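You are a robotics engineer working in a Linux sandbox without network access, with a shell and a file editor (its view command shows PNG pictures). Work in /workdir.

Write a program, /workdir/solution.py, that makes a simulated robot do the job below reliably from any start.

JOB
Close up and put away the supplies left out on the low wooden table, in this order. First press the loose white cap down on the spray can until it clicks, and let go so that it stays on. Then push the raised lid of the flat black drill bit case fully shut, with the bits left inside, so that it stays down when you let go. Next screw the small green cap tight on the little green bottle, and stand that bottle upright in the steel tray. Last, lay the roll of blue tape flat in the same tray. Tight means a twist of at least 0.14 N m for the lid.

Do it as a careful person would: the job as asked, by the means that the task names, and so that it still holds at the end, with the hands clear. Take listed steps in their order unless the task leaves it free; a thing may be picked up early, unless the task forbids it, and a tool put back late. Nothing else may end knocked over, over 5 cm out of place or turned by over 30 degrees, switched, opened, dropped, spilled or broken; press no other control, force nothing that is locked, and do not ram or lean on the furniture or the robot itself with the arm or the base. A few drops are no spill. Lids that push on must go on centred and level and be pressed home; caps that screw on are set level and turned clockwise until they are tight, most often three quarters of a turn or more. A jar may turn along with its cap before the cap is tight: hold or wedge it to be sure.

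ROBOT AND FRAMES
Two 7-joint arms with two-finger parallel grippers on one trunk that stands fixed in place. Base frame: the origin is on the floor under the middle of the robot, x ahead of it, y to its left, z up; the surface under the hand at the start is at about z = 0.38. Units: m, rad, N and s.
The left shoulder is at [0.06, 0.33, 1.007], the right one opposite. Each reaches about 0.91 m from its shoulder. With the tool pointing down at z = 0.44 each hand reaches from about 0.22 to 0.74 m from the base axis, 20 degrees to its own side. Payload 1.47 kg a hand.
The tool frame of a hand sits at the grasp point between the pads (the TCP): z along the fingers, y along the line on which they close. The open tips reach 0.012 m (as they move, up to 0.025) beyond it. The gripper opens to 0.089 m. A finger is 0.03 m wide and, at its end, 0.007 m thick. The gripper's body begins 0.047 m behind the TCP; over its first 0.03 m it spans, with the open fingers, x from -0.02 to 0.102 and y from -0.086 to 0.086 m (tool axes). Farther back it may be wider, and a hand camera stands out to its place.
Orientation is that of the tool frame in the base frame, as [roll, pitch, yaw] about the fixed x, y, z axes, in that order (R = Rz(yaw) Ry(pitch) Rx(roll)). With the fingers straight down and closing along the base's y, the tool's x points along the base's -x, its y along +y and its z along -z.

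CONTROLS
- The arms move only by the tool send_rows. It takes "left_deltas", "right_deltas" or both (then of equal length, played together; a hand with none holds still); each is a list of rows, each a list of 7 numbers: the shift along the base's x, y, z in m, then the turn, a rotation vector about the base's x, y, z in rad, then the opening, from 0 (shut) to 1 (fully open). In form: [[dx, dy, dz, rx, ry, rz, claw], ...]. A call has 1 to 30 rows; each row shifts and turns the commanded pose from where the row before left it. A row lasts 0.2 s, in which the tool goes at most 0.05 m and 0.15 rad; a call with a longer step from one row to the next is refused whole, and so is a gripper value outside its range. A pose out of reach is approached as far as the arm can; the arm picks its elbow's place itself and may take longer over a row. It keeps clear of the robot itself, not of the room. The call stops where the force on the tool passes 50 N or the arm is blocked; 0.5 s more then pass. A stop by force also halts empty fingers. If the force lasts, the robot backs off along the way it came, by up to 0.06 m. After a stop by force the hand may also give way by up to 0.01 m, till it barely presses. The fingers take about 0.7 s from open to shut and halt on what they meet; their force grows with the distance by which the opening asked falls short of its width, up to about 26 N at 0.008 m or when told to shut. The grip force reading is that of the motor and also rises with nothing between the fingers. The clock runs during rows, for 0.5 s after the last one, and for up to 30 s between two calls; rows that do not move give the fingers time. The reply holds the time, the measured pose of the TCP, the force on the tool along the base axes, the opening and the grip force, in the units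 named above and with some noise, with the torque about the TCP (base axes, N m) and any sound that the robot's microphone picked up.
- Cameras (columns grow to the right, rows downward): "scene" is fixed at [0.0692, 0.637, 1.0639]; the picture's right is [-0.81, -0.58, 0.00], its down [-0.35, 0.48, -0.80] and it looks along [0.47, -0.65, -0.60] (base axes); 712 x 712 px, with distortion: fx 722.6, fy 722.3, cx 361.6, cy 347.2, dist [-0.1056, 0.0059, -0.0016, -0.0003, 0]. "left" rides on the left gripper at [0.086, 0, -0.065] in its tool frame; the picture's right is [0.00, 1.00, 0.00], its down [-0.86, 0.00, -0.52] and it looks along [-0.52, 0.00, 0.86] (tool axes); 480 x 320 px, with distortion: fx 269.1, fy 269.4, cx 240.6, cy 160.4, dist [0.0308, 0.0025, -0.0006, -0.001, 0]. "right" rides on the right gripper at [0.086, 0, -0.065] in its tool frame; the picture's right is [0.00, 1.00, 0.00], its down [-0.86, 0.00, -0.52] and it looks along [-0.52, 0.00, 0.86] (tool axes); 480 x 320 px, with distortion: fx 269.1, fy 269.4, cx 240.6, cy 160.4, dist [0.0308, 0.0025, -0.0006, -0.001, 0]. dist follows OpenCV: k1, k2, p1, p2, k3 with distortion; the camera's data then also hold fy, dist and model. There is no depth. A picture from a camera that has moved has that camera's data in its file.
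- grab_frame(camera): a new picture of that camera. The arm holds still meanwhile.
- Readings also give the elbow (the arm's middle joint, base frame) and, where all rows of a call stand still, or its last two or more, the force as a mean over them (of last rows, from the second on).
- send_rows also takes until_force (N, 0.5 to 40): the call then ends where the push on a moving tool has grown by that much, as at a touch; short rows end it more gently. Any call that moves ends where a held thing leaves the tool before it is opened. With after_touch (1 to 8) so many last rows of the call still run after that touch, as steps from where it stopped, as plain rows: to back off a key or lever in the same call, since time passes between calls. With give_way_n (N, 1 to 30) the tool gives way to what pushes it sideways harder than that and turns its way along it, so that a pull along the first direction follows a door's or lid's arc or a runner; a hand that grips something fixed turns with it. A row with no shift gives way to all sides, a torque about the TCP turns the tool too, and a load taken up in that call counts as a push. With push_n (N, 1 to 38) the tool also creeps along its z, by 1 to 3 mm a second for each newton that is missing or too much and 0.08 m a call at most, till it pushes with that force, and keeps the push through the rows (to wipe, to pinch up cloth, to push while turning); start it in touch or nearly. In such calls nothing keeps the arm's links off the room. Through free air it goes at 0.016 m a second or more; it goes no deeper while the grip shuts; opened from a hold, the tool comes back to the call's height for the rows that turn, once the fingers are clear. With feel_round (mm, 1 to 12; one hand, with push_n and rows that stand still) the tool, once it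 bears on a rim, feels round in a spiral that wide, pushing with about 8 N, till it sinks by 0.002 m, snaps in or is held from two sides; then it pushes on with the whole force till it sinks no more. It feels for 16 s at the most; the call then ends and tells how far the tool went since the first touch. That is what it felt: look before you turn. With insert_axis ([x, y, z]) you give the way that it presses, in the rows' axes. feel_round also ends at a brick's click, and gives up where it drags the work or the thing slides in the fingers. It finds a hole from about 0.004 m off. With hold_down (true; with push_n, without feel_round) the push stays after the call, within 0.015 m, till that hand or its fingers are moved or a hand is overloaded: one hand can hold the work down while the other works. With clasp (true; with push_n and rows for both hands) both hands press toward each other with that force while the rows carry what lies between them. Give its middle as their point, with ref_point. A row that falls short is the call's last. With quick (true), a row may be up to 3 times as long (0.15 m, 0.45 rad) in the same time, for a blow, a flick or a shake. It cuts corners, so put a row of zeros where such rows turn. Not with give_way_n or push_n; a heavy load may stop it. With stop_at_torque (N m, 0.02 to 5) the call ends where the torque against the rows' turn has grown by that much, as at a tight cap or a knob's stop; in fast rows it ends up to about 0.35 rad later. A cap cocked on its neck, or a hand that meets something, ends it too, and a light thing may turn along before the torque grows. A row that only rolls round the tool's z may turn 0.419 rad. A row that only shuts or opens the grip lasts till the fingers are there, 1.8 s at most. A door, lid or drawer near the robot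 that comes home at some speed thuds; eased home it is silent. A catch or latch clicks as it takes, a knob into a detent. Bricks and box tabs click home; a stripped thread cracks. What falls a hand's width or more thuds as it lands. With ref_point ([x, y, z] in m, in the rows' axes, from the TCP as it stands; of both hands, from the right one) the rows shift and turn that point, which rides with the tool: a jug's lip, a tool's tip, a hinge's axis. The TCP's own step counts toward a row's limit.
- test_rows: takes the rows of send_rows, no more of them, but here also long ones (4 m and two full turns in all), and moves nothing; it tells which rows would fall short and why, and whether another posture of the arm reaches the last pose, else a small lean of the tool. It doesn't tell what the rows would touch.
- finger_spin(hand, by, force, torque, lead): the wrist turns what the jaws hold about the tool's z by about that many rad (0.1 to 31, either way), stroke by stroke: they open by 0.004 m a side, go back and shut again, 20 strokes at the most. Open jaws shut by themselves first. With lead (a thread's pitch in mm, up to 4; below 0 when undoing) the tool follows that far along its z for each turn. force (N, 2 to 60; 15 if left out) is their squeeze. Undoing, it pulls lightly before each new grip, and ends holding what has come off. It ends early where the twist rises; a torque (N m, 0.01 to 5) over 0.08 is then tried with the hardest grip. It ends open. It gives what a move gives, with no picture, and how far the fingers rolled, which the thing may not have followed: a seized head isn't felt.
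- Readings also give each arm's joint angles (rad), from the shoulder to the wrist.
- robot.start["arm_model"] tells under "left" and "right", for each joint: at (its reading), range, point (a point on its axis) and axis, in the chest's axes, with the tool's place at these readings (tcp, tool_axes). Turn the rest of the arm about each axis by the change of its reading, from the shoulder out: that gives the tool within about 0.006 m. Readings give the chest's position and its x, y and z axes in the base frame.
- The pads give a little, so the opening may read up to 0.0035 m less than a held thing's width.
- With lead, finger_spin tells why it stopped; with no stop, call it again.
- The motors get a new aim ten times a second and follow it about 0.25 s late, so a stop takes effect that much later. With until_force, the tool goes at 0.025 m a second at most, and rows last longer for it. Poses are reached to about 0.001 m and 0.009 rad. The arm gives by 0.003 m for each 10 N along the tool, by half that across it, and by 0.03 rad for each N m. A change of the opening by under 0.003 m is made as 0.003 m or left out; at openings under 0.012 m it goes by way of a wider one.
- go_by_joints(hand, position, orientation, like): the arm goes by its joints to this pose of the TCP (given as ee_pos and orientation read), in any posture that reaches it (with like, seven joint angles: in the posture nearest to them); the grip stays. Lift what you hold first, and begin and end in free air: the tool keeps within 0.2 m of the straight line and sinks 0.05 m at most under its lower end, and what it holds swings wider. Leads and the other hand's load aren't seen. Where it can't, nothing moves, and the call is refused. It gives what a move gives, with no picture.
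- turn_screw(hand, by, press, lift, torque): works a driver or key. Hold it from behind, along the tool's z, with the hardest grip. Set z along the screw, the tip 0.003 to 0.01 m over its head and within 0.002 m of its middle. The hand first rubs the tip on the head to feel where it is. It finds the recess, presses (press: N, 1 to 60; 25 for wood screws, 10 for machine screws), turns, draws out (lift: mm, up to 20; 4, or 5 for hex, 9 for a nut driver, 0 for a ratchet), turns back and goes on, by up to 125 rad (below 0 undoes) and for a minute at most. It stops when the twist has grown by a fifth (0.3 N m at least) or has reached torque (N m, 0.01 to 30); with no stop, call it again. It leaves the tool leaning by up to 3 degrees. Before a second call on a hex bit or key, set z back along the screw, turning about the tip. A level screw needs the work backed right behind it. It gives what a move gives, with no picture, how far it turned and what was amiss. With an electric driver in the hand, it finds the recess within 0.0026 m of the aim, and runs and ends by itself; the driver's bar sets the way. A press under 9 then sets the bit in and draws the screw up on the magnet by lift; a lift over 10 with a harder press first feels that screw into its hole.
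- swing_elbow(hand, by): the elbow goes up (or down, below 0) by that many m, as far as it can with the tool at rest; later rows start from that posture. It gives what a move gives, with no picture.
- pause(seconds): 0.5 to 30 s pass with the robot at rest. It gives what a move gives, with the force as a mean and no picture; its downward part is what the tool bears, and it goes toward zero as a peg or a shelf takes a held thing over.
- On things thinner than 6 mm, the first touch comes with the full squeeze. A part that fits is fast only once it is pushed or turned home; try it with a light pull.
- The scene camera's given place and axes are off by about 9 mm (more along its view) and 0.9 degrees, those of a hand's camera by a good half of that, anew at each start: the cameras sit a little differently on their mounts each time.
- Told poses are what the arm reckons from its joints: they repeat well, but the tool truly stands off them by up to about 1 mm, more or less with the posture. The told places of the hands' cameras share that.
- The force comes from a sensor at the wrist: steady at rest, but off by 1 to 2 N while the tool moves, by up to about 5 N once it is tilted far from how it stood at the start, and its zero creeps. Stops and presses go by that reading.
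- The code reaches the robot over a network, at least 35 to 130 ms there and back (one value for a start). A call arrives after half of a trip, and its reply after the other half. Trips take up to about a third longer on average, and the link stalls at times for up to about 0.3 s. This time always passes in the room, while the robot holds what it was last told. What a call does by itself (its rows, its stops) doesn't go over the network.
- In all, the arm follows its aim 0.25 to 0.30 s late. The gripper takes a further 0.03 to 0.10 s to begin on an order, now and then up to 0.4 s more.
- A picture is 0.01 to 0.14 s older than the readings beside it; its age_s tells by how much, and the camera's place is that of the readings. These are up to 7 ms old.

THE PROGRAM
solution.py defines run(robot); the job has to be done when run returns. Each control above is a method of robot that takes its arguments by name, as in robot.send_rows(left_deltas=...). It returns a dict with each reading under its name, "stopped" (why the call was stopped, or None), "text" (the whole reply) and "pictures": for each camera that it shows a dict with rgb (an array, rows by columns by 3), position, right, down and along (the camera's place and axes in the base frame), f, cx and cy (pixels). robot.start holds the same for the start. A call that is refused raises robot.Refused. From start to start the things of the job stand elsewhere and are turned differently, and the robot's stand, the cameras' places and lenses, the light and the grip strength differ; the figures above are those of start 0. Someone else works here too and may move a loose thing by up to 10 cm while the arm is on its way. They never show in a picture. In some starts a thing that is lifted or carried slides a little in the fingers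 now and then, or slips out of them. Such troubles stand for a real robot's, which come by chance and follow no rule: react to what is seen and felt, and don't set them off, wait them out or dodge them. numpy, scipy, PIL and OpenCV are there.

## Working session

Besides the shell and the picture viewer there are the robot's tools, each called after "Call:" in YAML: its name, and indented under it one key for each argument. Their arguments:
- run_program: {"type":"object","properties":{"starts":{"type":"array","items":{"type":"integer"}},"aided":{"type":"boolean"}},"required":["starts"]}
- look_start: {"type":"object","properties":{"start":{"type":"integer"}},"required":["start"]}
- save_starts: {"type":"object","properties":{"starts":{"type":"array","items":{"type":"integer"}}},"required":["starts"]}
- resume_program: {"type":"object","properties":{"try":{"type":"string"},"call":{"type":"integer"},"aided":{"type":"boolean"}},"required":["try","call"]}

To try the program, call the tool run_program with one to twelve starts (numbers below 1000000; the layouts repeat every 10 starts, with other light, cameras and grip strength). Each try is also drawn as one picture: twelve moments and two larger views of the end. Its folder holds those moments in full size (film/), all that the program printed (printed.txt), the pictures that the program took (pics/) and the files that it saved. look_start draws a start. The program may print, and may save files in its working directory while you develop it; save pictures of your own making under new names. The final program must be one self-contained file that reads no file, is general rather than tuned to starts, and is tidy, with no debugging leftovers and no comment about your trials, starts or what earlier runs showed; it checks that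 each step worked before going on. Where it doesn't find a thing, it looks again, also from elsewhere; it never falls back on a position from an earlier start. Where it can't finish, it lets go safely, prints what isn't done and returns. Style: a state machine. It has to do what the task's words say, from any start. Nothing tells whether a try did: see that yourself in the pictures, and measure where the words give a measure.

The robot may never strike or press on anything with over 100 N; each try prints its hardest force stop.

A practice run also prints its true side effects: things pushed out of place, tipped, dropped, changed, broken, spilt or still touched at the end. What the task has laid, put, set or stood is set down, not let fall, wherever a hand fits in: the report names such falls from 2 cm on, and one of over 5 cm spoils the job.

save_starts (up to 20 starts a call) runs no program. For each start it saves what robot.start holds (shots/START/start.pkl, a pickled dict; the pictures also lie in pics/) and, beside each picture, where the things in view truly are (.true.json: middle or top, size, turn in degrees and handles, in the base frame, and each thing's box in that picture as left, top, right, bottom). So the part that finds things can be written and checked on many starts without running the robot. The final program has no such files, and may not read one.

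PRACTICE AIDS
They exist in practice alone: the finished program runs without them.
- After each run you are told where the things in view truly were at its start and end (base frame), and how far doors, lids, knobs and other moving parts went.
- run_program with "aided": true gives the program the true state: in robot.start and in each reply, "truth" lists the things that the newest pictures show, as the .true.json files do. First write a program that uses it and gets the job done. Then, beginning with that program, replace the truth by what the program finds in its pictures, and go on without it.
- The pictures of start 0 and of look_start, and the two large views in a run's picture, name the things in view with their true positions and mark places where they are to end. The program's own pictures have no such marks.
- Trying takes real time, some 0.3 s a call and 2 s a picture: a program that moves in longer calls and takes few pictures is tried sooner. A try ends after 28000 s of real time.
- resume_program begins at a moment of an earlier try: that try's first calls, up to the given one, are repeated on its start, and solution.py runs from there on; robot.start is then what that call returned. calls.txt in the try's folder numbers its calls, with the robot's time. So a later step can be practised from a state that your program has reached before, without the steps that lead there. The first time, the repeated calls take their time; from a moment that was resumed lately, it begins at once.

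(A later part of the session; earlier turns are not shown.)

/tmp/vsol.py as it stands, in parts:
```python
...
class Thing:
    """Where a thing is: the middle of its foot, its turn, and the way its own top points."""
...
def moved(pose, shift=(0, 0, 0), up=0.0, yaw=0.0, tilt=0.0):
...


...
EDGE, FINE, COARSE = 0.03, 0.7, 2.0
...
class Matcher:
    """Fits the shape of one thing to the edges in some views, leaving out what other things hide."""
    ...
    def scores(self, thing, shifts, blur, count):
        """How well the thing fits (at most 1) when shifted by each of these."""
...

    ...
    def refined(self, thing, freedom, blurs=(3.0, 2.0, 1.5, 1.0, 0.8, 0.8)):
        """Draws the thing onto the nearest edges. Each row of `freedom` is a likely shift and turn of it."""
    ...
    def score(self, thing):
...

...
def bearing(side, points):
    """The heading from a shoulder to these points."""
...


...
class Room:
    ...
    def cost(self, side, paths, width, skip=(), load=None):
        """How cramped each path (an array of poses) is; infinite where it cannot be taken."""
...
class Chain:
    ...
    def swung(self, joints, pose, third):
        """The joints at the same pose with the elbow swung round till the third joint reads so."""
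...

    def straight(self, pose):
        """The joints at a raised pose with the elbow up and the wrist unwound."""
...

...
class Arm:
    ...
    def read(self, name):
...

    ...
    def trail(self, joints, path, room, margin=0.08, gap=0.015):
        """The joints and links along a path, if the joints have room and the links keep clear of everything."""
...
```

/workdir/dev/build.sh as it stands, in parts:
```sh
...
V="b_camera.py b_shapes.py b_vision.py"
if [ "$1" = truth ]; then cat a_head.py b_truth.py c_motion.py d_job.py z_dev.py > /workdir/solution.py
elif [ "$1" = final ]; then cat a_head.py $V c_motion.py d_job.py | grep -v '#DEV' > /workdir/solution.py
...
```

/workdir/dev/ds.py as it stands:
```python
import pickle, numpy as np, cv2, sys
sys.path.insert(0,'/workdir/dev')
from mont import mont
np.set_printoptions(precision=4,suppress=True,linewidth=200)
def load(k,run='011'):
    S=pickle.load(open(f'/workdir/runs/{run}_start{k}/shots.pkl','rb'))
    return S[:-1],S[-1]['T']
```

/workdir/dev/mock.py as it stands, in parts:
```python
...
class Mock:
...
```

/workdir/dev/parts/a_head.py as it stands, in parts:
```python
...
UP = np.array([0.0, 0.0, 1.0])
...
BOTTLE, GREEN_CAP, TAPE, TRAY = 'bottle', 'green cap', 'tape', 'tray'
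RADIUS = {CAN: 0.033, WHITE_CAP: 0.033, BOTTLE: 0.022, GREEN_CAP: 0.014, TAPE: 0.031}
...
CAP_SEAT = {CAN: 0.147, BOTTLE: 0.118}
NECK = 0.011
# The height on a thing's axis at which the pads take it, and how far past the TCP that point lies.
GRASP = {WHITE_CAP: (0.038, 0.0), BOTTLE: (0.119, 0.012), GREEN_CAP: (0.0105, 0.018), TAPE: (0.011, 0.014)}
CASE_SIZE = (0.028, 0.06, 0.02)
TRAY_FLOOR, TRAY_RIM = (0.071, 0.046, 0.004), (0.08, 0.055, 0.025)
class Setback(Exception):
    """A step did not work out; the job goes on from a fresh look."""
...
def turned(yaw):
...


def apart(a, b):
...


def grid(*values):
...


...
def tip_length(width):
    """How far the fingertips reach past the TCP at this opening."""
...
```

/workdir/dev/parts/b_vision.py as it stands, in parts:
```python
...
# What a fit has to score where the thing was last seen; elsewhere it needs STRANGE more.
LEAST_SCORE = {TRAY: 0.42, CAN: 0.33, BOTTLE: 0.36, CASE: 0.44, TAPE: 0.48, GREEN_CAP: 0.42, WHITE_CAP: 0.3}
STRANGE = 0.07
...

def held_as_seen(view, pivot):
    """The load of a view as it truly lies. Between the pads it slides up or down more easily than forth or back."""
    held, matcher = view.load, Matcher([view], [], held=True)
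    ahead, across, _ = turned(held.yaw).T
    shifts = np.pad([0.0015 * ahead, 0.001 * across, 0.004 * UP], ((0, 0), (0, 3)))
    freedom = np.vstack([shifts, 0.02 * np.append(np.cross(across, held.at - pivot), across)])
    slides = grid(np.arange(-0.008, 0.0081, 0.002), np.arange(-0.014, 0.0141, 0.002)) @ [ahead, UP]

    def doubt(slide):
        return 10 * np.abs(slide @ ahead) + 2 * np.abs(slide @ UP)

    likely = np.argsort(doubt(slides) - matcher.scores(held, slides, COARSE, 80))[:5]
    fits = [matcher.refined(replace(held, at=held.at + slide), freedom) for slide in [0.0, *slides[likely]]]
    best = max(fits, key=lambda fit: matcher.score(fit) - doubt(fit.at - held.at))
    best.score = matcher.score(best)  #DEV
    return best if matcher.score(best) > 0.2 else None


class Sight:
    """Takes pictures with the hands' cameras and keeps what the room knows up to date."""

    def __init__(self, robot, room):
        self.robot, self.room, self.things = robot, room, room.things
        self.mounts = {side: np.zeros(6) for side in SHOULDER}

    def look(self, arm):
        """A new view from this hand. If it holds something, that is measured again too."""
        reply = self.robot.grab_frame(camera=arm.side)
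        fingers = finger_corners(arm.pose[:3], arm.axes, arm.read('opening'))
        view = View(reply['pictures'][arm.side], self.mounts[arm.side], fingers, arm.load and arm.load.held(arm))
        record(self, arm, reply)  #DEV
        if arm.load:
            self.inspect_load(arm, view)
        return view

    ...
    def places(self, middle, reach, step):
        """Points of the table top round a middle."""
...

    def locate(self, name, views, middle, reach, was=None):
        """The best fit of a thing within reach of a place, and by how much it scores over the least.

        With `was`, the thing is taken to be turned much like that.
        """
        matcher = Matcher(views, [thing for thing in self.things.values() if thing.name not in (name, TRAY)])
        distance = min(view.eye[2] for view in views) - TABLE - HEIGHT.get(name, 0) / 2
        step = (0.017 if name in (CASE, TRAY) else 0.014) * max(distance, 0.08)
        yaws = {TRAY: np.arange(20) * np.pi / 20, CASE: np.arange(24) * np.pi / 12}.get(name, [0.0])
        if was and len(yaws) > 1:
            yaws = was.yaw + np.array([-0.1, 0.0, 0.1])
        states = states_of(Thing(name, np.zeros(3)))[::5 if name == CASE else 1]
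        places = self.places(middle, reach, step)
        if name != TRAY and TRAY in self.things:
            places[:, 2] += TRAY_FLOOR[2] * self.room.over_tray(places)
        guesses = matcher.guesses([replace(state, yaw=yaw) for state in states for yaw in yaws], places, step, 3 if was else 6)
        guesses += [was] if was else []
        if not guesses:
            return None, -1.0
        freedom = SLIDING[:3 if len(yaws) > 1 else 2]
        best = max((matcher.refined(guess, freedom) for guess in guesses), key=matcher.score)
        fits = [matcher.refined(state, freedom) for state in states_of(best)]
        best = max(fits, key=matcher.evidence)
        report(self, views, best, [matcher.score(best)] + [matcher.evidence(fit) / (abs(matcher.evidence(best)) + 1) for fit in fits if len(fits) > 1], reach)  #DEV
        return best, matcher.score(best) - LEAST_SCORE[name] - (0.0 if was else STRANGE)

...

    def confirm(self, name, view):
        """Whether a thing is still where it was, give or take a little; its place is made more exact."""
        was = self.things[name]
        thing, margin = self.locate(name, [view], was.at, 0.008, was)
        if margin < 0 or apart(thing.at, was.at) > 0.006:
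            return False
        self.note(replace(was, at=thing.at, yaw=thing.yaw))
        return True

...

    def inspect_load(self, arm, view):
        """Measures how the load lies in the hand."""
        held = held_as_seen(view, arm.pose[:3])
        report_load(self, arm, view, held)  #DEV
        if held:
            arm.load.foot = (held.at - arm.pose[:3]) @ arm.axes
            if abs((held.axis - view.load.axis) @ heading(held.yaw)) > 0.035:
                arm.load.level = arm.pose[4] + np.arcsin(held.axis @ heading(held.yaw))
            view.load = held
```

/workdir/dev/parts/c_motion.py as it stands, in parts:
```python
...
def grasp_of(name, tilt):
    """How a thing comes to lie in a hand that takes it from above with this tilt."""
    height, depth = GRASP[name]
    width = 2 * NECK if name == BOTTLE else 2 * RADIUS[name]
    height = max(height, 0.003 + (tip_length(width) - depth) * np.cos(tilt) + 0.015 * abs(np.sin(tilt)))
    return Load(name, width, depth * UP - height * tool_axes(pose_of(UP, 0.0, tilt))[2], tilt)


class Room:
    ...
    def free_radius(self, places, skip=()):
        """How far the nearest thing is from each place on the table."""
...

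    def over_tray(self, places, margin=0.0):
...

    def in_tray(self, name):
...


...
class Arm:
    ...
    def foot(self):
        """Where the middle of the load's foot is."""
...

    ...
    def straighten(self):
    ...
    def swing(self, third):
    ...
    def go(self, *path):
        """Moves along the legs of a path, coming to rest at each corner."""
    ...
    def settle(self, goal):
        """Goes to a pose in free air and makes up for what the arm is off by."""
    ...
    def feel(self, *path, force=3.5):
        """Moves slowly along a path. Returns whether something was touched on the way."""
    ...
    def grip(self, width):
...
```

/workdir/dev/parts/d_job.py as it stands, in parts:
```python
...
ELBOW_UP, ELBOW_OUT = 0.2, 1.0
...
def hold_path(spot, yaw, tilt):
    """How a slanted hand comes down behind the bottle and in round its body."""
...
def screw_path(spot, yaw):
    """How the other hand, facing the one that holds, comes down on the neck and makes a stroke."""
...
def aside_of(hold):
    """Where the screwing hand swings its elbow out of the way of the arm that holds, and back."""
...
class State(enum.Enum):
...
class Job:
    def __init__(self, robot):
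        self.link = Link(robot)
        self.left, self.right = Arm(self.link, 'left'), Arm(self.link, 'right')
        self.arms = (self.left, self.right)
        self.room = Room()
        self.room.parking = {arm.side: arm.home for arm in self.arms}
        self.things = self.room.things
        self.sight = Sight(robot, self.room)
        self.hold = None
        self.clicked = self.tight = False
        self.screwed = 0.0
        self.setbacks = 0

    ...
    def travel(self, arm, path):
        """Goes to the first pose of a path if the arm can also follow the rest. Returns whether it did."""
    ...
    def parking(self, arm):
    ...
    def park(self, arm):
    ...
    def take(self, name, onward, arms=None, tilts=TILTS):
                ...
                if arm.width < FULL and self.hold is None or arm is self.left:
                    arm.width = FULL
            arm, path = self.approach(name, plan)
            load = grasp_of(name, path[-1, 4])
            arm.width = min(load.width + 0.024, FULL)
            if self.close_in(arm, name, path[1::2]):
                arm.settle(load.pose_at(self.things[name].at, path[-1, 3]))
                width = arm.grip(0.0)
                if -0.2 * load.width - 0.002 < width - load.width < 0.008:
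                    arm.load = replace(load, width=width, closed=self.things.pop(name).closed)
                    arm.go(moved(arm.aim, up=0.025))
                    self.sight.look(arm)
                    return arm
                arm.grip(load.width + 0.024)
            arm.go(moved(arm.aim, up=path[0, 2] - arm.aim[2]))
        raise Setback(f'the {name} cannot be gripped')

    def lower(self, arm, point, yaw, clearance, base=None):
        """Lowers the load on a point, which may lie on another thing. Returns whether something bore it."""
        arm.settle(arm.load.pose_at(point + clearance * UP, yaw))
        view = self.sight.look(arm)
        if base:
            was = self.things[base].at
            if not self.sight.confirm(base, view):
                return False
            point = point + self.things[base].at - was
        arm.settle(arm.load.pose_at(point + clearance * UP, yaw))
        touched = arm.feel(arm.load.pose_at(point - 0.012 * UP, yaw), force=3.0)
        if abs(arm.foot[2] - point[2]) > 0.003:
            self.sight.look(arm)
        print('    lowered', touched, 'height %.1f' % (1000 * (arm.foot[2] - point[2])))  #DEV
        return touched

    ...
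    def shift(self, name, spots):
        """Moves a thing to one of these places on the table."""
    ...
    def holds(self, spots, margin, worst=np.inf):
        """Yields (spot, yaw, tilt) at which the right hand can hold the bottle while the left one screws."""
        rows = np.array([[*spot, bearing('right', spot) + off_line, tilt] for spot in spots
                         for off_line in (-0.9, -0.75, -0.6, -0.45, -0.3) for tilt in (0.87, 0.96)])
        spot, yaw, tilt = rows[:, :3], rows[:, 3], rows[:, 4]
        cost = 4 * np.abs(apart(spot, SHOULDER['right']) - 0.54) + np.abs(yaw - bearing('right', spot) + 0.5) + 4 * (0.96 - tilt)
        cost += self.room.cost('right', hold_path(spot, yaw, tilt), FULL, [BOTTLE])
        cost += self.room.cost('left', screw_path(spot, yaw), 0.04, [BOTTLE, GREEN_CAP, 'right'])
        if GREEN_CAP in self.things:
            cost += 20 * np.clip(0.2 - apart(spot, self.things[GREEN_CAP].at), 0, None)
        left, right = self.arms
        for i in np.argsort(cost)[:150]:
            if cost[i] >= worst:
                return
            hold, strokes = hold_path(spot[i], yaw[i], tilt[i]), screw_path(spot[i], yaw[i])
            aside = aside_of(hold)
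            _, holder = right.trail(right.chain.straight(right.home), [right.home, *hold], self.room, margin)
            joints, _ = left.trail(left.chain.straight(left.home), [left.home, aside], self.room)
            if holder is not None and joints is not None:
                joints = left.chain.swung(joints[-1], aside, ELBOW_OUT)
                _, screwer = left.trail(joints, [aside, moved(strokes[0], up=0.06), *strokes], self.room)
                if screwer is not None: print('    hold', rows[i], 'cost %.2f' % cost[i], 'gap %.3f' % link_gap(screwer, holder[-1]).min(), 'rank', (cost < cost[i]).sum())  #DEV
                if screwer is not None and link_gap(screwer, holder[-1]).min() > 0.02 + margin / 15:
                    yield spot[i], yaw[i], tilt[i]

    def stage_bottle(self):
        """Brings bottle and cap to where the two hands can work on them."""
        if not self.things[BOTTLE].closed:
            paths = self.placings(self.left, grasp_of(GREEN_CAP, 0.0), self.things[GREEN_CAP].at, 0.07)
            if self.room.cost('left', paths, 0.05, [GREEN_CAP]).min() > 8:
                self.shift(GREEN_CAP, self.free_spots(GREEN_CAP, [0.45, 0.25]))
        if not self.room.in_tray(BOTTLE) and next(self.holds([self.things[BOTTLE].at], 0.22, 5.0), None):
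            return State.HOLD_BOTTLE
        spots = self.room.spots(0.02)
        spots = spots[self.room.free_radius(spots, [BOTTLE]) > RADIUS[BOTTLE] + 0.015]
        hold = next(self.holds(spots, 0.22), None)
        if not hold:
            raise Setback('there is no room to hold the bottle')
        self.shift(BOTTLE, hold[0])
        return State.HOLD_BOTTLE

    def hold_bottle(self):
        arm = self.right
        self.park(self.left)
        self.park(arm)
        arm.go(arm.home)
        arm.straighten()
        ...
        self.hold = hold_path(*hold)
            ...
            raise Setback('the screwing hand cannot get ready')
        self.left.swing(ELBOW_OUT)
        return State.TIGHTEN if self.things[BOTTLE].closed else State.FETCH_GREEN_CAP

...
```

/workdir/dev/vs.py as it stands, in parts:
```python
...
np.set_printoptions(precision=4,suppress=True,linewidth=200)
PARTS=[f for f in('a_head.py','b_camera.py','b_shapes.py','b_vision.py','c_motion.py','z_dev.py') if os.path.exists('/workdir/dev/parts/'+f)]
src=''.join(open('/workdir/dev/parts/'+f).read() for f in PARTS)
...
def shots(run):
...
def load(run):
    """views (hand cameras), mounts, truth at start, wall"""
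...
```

```bash
cd /workdir/dev; cat > t13.py <<'E'
import mock,pickle,numpy as np,re
from mock import S
f=open('/workdir/runs/024_start34/shots.seq','rb'); sh=[]
while f.peek(1): sh.append(pickle.load(f))
j=S.Job(mock.Mock(4)); j.things.update({n:S.Thing(**t) for n,t in sh[20]['known'].items()})
L=open('/workdir/runs/024_start34/log.txt').read()
print(re.findall('wall.*',L)[:2]); j.room.wall=tuple(float(x) for x in re.findall(r'np.float64\((.*?)\)',re.findall('wall.*',L)[1]))[-2:]
j.room.parking={a.side:j.parking(a) for a in j.arms}
for at in ([0.4598,-0.0544,.38],[0.4608,-0.0541,.38],[0.4608,-0.0557,.38]):
    j.things['bottle'].at=np.array(at); spot=np.array(at); right,left=j.right,j.left
    for off in (-.6,-.45,-.3):
      for tilt in (.87,.96):
        yaw=S.bearing('right',spot)+off; hold=S.hold_path(spot,np.array(yaw),tilt); st=S.screw_path(spot,np.array(yaw))
        c1=j.room.cost('right',hold[None],S.FULL,['bottle']); c2=j.room.cost('left',st[None],.04,['bottle','green cap','right'])
        _,h=right.trail(right.chain.straight(right.home),[right.home,*hold],j.room,.1); _,h2=right.trail(right.chain.straight(right.home),[right.home,*hold],j.room,.1,0.0)
        a=S.aside_of(hold); q,_=left.trail(left.chain.straight(left.home),[left.home,a],j.room); sc=None
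        if q is not None: _,sc=left.trail(left.chain.swung(q[-1],a,1.0),[a,S.moved(st[0],up=.06),*st],j.room)
        print(at,off,tilt,c1,c2,h is not None,h2 is not None,q is not None,sc is not None)
E
python3 t13.py 2>&1 | head -30
```

```text
['wall (np.float32(24.634777), (np.float64(-0.5799999999999992), np.float64(0.6090000000000002)))', 'wall (np.float32(92.086555), (np.float64(-0.5699999999999992), np.float64(0.6060000000000002)))']
[0.4598, -0.0544, 0.38] -0.6 0.87 [inf] [5.003] False False True True
[0.4598, -0.0544, 0.38] -0.6 0.96 [inf] [5.003] True True True True
[0.4598, -0.0544, 0.38] -0.45 0.87 [4.0259] [1.765] False False True True
[0.4598, -0.0544, 0.38] -0.45 0.96 [inf] [1.765] True True True True
[0.4598, -0.0544, 0.38] -0.3 0.87 [1.1082] [0.8182] False False True True
[0.4598, -0.0544, 0.38] -0.3 0.96 [2.015] [0.8182] True True True True
[0.4608, -0.0541, 0.38] -0.6 0.87 [inf] [5.1216] False False True True
[0.4608, -0.0541, 0.38] -0.6 0.96 [inf] [5.1216] True True True True
[0.4608, -0.0541, 0.38] -0.45 0.87 [4.0817] [1.7683] False False True True
[0.4608, -0.0541, 0.38] -0.45 0.96 [inf] [1.7683] True True True True
[0.4608, -0.0541, 0.38] -0.3 0.87 [1.1213] [0.816] False False True True
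[0.4608, -0.0541, 0.38] -0.3 0.96 [2.0489] [0.816] True True True True
[0.4608, -0.0557, 0.38] -0.6 0.87 [inf] [6.3359] False False True True
[0.4608, -0.0557, 0.38] -0.6 0.96 [inf] [6.3359] True True True True
[0.4608, -0.0557, 0.38] -0.45 0.87 [3.7041] [2.0192] False False True True
[0.4608, -0.0557, 0.38] -0.45 0.96 [inf] [2.0192] True True True True
[0.4608, -0.0557, 0.38] -0.3 0.87 [1.06] [0.893] False False True True
[0.4608, -0.0557, 0.38] -0.3 0.96 [1.8403] [0.893] False False True True
```

```bash
cd /workdir/dev; cat > ed.py <<'E'
class F:
    def __init__(s,n): s.p='/workdir/dev/parts/'+n; s.s=open(s.p).read()
    def rep(s,a,b):
        assert s.s.count(a)==1,(s.s.count(a),a); s.s=s.s.replace(a,b); open(s.p,'w').write(s.s)
    def span(s,a,b,new):
        i=s.s.index(a); j=s.s.index(b,i) if b else len(s.s); s.s=s.s[:i]+new+s.s[j:]; open(s.p,'w').write(s.s)
E
python3 - <<'E'
from ed import F
f=F('b_vision.py')
f.rep("CAN: 0.33,","CAN: 0.27,")
f.span("def held_as_seen","class Sight",'''def held_as_seen(view, pivot, resting):
    """The load of a view as it truly lies, or None.

    While it rests on the table its height is known. Once it is lifted it slides up or down
    between the pads far more easily than forth or back, and only the bottle is long enough to swing.
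    """
    held, matcher = view.load, Matcher([view], [], held=True)
    ahead, across, _ = turned(held.yaw).T
    long = held.name == BOTTLE
    spread = [0.002, 0.002, 0.0] if resting else [0.0015 if long else 0.0002, 0.0005, 0.004]
    freedom = np.vstack([np.pad(np.diag(spread) @ [ahead, across, UP], ((0, 0), (0, 3))),
                         0.02 * (long and not resting) * np.append(np.cross(across, held.at - pivot), across)])
    slides = grid(np.arange(-0.008, 0.0081, 0.002), [0.0] if resting else np.arange(-0.02, 0.0141, 0.002)) @ [ahead, UP]

    def doubt(slide):
        return (10 if long or resting else 30) * np.abs(slide @ ahead) + 2 * np.abs(slide @ UP)

    likely = np.argsort(doubt(slides) - matcher.scores(held, slides, COARSE, 80))[:5]
    fits = [matcher.refined(replace(held, at=held.at + slide), freedom) for slide in [0.0, *slides[likely]]]
    best = max(fits, key=lambda fit: matcher.score(fit) - doubt(fit.at - held.at))
    best.score = matcher.score(best)  #DEV
    return best if matcher.score(best) > 0.2 else None


''')
f.rep("def look(self, arm):","def look(self, arm, resting=False):")
f.rep("self.inspect_load(arm, view)","self.inspect_load(arm, view, resting)")
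f.rep("def inspect_load(self, arm, view):","def inspect_load(self, arm, view, resting):")
f.rep("held_as_seen(view, arm.pose[:3])","held_as_seen(view, arm.pose[:3], resting)")
f.rep('''            places[:, 2] += TRAY_FLOOR[2] * self.room.over_tray(places)
''','''            places = places[self.room.free_radius(places, [name, TRAY]) > 0]
            places[:, 2] += TRAY_FLOOR[2] * self.room.over_tray(places)
''')
f.rep("def confirm(self, name, view):","def confirm(self, name, view, within=0.006):")
f.rep("was.at, 0.008, was)\n        if margin < 0 or apart(thing.at, was.at) > 0.006:","was.at, within + 0.002, was)\n        if margin < 0 or apart(thing.at, was.at) > within:")
f=F('b_truth.py')
f.rep("def look(self, arm):","def look(self, arm, resting=False):")
f.rep("def confirm(self, name, view):","def confirm(self, name, view, within=0.006):")
f=F('a_head.py')
f.rep("NECK = 0.011\n","NECK, COLLAR = 0.011, 0.1105\n")
f.rep("BOTTLE: (0.119, 0.012)","BOTTLE: (0.12, 0.018)")
f=F('c_motion.py')
f.rep('''    height = max(height, 0.003 + (tip_length(width) - depth) * np.cos(tilt) + 0.015 * abs(np.sin(tilt)))
''','''    floor, corner = (COLLAR, 0.008) if name == BOTTLE else (0.0, 0.015)
    height = max(height, floor + 0.003 + (tip_length(width) - depth) * np.cos(tilt) + corner * abs(np.sin(tilt)))
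''')
f=F('d_job.py')
f.span("                if -0.2 * load.width - 0.002","            arm.go(moved(arm.aim, up=path[0, 2]",'''                if -0.2 * load.width - 0.002 < width - load.width < 0.008 and self.lift(arm, replace(load, width=width)):
                    return arm
                arm.grip(load.width + 0.024)
''')
f.rep('''    def lower(self''','''    def lift(self, arm, load):
        """Lifts what the fingers have shut on. Returns whether it came along; else it is back on the table."""
        thing, grasp = self.things.pop(load.name), arm.aim
        arm.load = replace(load, foot=(thing.at - arm.pose[:3]) @ arm.axes * [1, 0, 1], closed=thing.closed)
        self.sight.look(arm, resting=True)
        arm.go(moved(grasp, up=0.025))
        self.sight.look(arm)
        if arm.foot[2] - thing.at[2] > 0.017:
            return True
        arm.feel(grasp, force=3.0)
        self.things[load.name] = thing
        return False

    def lower(self''')
f.rep('''for off_line in (-0.9, -0.75, -0.6, -0.45, -0.3) for tilt''','''for off_line in np.arange(-0.9, -0.25, 0.075) for tilt''')
f.rep('''        left, right = self.arms
        for i in np.argsort(cost)[:150]:''','''        cost += sum(10 * (apart(spot, other) < 0.03) for other in self.awkward)
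        left, right = self.arms
        for i in np.argsort(cost)[:300]:''')
f.span("        if not self.room.in_tray(BOTTLE) and next(","        self.left.swing(ELBOW_OUT)",'''        if not self.room.in_tray(BOTTLE) and self.spot_to_hold([self.things[BOTTLE].at], 5.0):
            return State.HOLD_BOTTLE
        spots = self.room.spots(0.02)
        spot = self.spot_to_hold(spots[self.room.free_radius(spots, [BOTTLE]) > RADIUS[BOTTLE] + 0.015])
        if not spot:
            raise Setback('there is no room to hold the bottle')
        self.shift(BOTTLE, np.array(spot))
        return State.HOLD_BOTTLE

    def hold_bottle(self):
        arm, bottle = self.right, self.things[BOTTLE]
        self.park(self.left)
        self.park(arm)
        arm.go(arm.home)
        arm.straighten()
        paths = [hold_path(*hold) for hold in itertools.islice(self.holds([bottle.at], 0.1), 4)]
        self.awkward.append(bottle.at)
        self.hold = next((path for path in paths if self.travel(arm, [*path, *path[-2::-1]])), None)
        if self.hold is None:
            raise Setback('the bottle cannot be held where it stands')
        for pose in self.hold[1:3]:
            arm.go(pose)
            if not self.sight.confirm(BOTTLE, self.sight.look(arm), 0.012):
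                raise Setback('the bottle is not where it stood')
            self.things[BOTTLE] = bottle
        if arm.feel(*self.hold[3:], force=5.0):
            raise Setback('the holding hand met something')
        arm.settle(self.hold[-1])
        if abs(arm.grip(0.0) - 2 * RADIUS[BOTTLE]) > 0.005:
            raise Setback('the bottle is not between the fingers')
        if not self.travel(self.left, [aside_of(self.hold)]):
            raise Setback('the screwing hand cannot get ready')
        self.awkward.pop()
''')
f.rep('''    def stage_bottle(self):''','''    def spot_to_hold(self, spots, worst=np.inf):
        """The best of these spots at which the bottle can be held in more than one way, or None."""
        ways = collections.Counter()
        for spot, _, _ in self.holds(spots, 0.22, worst):
            ways[tuple(spot)] += 1
            if ways[tuple(spot)] == 2:
                return tuple(spot)
        return None

    def stage_bottle(self):''')
f.rep("        self.hold = None\n        self.clicked","        self.hold = None\n        self.awkward = []\n        self.clicked")
E
sed -i 's/b=S.held_as_seen(v,np.array(v.shot\[.pose.\]\[0\]))/b=S.held_as_seen(v,np.array(v.shot["pose"][0]),False)/' v11.py; python3 v11.py 2>&1 | head -14;  sh mk.sh 0 30
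```

```text
none  bottle     n 52 score [0.51 0.66] mean [-0.05  0.09  0.32 -0.  ] sd [0.72 0.53 0.54 0.01] max [2.04 1.37 1.7  0.02]
none  green cap  n 26 score [0.47 0.61] mean [0.17 0.3  0.01 0.  ] sd [0.6  0.72 0.73 0.  ] max [1.71 1.66 1.54 0.  ]
none  tape       n 26 score [0.66 0.73] mean [-0.05  0.18  0.04  0.  ] sd [0.59 0.6  0.56 0.  ] max [1.63 1.9  1.24 0.  ]
none  white cap  n 37 score [0.24 0.43] mean [-0.01  0.22  0.54  0.  ] sd [0.55 0.55 0.99 0.  ] max [1.25 1.45 3.5  0.  ]
up    bottle     n 52 score [0.44 0.66] mean [-0.05  0.06  0.29 -0.  ] sd [0.72 0.55 0.49 0.01] max [2.04 1.14 1.48 0.01]
up    green cap  n 26 score [0.49 0.61] mean [0.17 0.27 0.   0.  ] sd [0.54 0.75 0.68 0.  ] max [1.01 1.47 1.56 0.  ]
up    tape       n 26 score [0.65 0.73] mean [-0.1   0.23  0.08  0.  ] sd [0.6  0.56 0.59 0.  ] max [1.35 1.93 1.46 0.  ]
up    white cap  n 37 score [0.25 0.42] mean [-0.02  0.19  0.55  0.  ] sd [0.59 0.55 0.82 0.  ] max [1.76 1.48 1.81 0.  ]
ahead bottle     n 52 score [0.44 0.66] mean [-0.03  0.1   0.33 -0.  ] sd [0.76 0.54 0.53 0.01] max [2.1  1.21 1.57 0.02]
ahead green cap  n 26 score [0.48 0.59] mean [ 1.12  0.22 -0.92  0.  ] sd [2.12 0.76 1.96 0.  ] max [4.52 1.99 4.81 0.  ]
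ahead tape       n 26 score [0.66 0.73] mean [-0.08  0.2   0.17  0.  ] sd [1.13 0.57 0.67 0.  ] max [2.42 1.92 1.54 0.  ]
ahead white cap  n 37 score [0.   0.39] mean [ 0.48  0.24 -0.12  0.  ] sd [3.3  0.67 3.73 0.  ] max [6.96 1.4  8.78 0.  ]
0 FAIL t=585 calls=362 cpu=27 setback: the bottle cannot be gripped | setback: the bottle cannot be gripped | setback: the bottle 
1 DONE t=289 calls=169 cpu=11 
2 FAIL t=580 calls=360 cpu=26 setback: the bottle cannot be gripped | setback: the bottle cannot be gripped | setback: the bottle 
3 FAIL t=590 calls=358 cpu=28 setback: the bottle cannot be gripped | setback: the bottle cannot be gripped | setback: the bottle 
4 DONE t=300 calls=179 cpu=11 
5 DONE t=281 calls=159 cpu=11 
6 DONE t=282 calls=171 cpu=11 
7 FAIL t=583 calls=367 cpu=29 setback: the bottle cannot be gripped | setback: the bottle cannot be gripped | setback: the bottle 
8 FAIL t=591 calls=353 cpu=24 setback: the bottle cannot be gripped | setback: the bottle cannot be gripped | setback: the bottle 
9 FAIL t=608 calls=362 cpu=24 setback: no clear way to the bottle | setback: the bottle cannot be gripped | setback: the bottle ca
10 FAIL t=570 calls=347 cpu=36 setback: no clear way to the spray can | setback: the bottle cannot be gripped | setback: the bottl
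11 DONE t=292 calls=173 cpu=11 
12 FAIL t=579 calls=360 cpu=26 setback: the bottle cannot be gripped | setback: the bottle cannot be gripped | setback: the bottle
13 FAIL t=584 calls=359 cpu=26 setback: the bottle cannot be gripped | setback: the bottle cannot be gripped | setback: the bottle
14 DONE t=277 calls=171 cpu=11 
15 FAIL t=580 calls=350 cpu=27 setback: the bottle cannot be gripped | setback: the bottle cannot be gripped | setback: the bottle
16 DONE t=282 calls=171 cpu=12 
17 FAIL t=583 calls=367 cpu=29 setback: the bottle cannot be gripped | setback: the bottle cannot be gripped | setback: the bottle
18 FAIL t=591 calls=353 cpu=28 setback: the bottle cannot be gripped | setback: the bottle cannot be gripped | setback: the bottle
19 FAIL t=608 calls=362 cpu=24 setback: no clear way to the bottle | setback: the bottle cannot be gripped | setback: the bottle c
20 FAIL t=590 calls=356 cpu=24 setback: the bottle cannot be gripped | setback: the bottle cannot be gripped | setback: the bottle
21 DONE t=312 calls=184 cpu=11 
22 DONE t=276 calls=170 cpu=9 
23 DONE t=286 calls=170 cpu=13 
24 DONE t=276 calls=172 cpu=10 
25 DONE t=323 calls=187 cpu=27 setback: no clear way to the spray can
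26 FAIL t=582 calls=363 cpu=25 setback: the bottle cannot be gripped | setback: the bottle cannot be gripped | setback: the bottle
27 FAIL t=585 calls=366 cpu=27 setback: the bottle cannot be gripped | setback: the bottle cannot be gripped | setback: the bottle
28 FAIL t=590 calls=353 cpu=24 setback: the bottle cannot be gripped | setback: the bottle cannot be gripped | setback: the bottle
29 FAIL t=578 calls=352 cpu=26 setback: the bottle cannot be gripped | setback: the bottle cannot be gripped | setback: the bottle
```

```bash
cd /workdir/dev && ls && wc -l parts/* && cat mk.sh && cat parts/a_head.py
```

```text
__pycache__
build.sh
ds.py
ed.py
emu.py
geo.py
hold_map.py
kin.py
lay.py
lib.py
log.sh
mk.sh
mock.py
mont.py
parts
see.sh
showhold.py
sum.sh
t1.py
t10.py
t11.py
t12.py
t13.py
t2.py
t3.py
t4.py
t5.py
t6.py
t7.py
t8.py
t9.py
v0.py
v1.py
v10.py
v11.py
v12.py
v13.py
v2.py
v3.py
v4.py
v5.py
v6.py
v7.py
v8.py
v9.py
vs.py
   92 parts/a_head.py
  146 parts/b_camera.py
  178 parts/b_shapes.py
   57 parts/b_truth.py
  173 parts/b_vision.py
  441 parts/c_motion.py
  699 parts/d_job.py
   27 parts/z_dev.py
 1813 total
# mock summary
OMP_NUM_THREADS=1 python3 mock.py $1 $2 2>&1 | sed -E 's/ [0-9]+\.[0-9]+(r[0-9]+)?//g; s/setback \(note\) swing dev//' | cut -c1-130 | head -60
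"""Closes up the supplies on the low table and puts them away, as a state machine.

A hand's pose is [x, y, z, yaw, tilt]: yaw is the heading that points away from the hand's
camera, and tilt swings the fingers from straight down toward that heading. The fingers
always close along a level line, so a thing that is held stays upright at any yaw.
"""
import collections
import enum
import itertools
from dataclasses import dataclass, field, replace

import cv2
import numpy as np
from scipy.spatial.transform import Rotation

TABLE, TABLE_DEPTH, WALL_GAP = 0.38, 0.43, 0.01
UP = np.array([0.0, 0.0, 1.0])
FULL = 0.0888
SHOULDER = {'left': np.array([0.06, 0.33, 1.007]), 'right': np.array([0.06, -0.33, 1.007])}
OUTWARD = {'left': 1.0, 'right': -1.0}

CAN, WHITE_CAP, CASE = 'spray can', 'white cap', 'drill bit case'
BOTTLE, GREEN_CAP, TAPE, TRAY = 'bottle', 'green cap', 'tape', 'tray'
RADIUS = {CAN: 0.033, WHITE_CAP: 0.033, BOTTLE: 0.022, GREEN_CAP: 0.014, TAPE: 0.031}
HEIGHT = {CAN: 0.179, WHITE_CAP: 0.051, BOTTLE: 0.128, GREEN_CAP: 0.016, TAPE: 0.019}
CAP_SEAT = {CAN: 0.147, BOTTLE: 0.118}
NECK, COLLAR = 0.011, 0.1105
# The height on a thing's axis at which the pads take it, and how far past the TCP that point lies.
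GRASP = {WHITE_CAP: (0.038, 0.0), BOTTLE: (0.12, 0.018), GREEN_CAP: (0.0105, 0.018), TAPE: (0.011, 0.014)}
CASE_SIZE = (0.028, 0.06, 0.02)
TRAY_FLOOR, TRAY_RIM = (0.071, 0.046, 0.004), (0.08, 0.055, 0.025)


class Setback(Exception):
    """A step did not work out; the job goes on from a fresh look."""


@dataclass
class Thing:
    """Where a thing is: the middle of its foot, its turn, and the way its own top points."""
    name: str
    at: np.ndarray
    yaw: float = 0.0
    axis: np.ndarray = field(default_factory=UP.copy)
    lid: float = 0.0
    closed: bool = False
    squeeze: float = 1.0


def unit(v):
    return v / (np.linalg.norm(v, axis=-1, keepdims=True) + 1e-12)


def wrap(angle):
    return (angle + np.pi) % (2 * np.pi) - np.pi


def heading(yaw):
    return np.stack([np.cos(yaw), np.sin(yaw), np.zeros_like(yaw)], -1)


def turned(yaw):
    return Rotation.from_euler('z', yaw).as_matrix()


def apart(a, b):
    return np.linalg.norm(np.asarray(a)[..., :2] - np.asarray(b)[..., :2], axis=-1)


def grid(*values):
    return np.array(list(itertools.product(*values)), float)


def pose_of(point, yaw, tilt):
    yaw, tilt, _ = np.broadcast_arrays(yaw, tilt, np.asarray(point)[..., 0])
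    return np.concatenate([np.broadcast_to(point, yaw.shape + (3,)), yaw[..., None], tilt[..., None]], -1)


def moved(pose, shift=(0, 0, 0), up=0.0, yaw=0.0, tilt=0.0):
    return pose + pose_of(np.asarray(shift) + up * UP, yaw, tilt)


def tool_axes(pose):
    ahead, tilt = heading(pose[..., 3]), pose[..., 4, None]
    x = -np.cos(tilt) * ahead - np.sin(tilt) * UP
    z = np.sin(tilt) * ahead - np.cos(tilt) * UP
    return np.stack([x, np.cross(z, x), z], -1)


def tip_length(width):
    """How far the fingertips reach past the TCP at this opening."""
    return np.sqrt(0.055 ** 2 - (width / 2 - 0.0089) ** 2) - 0.030
```

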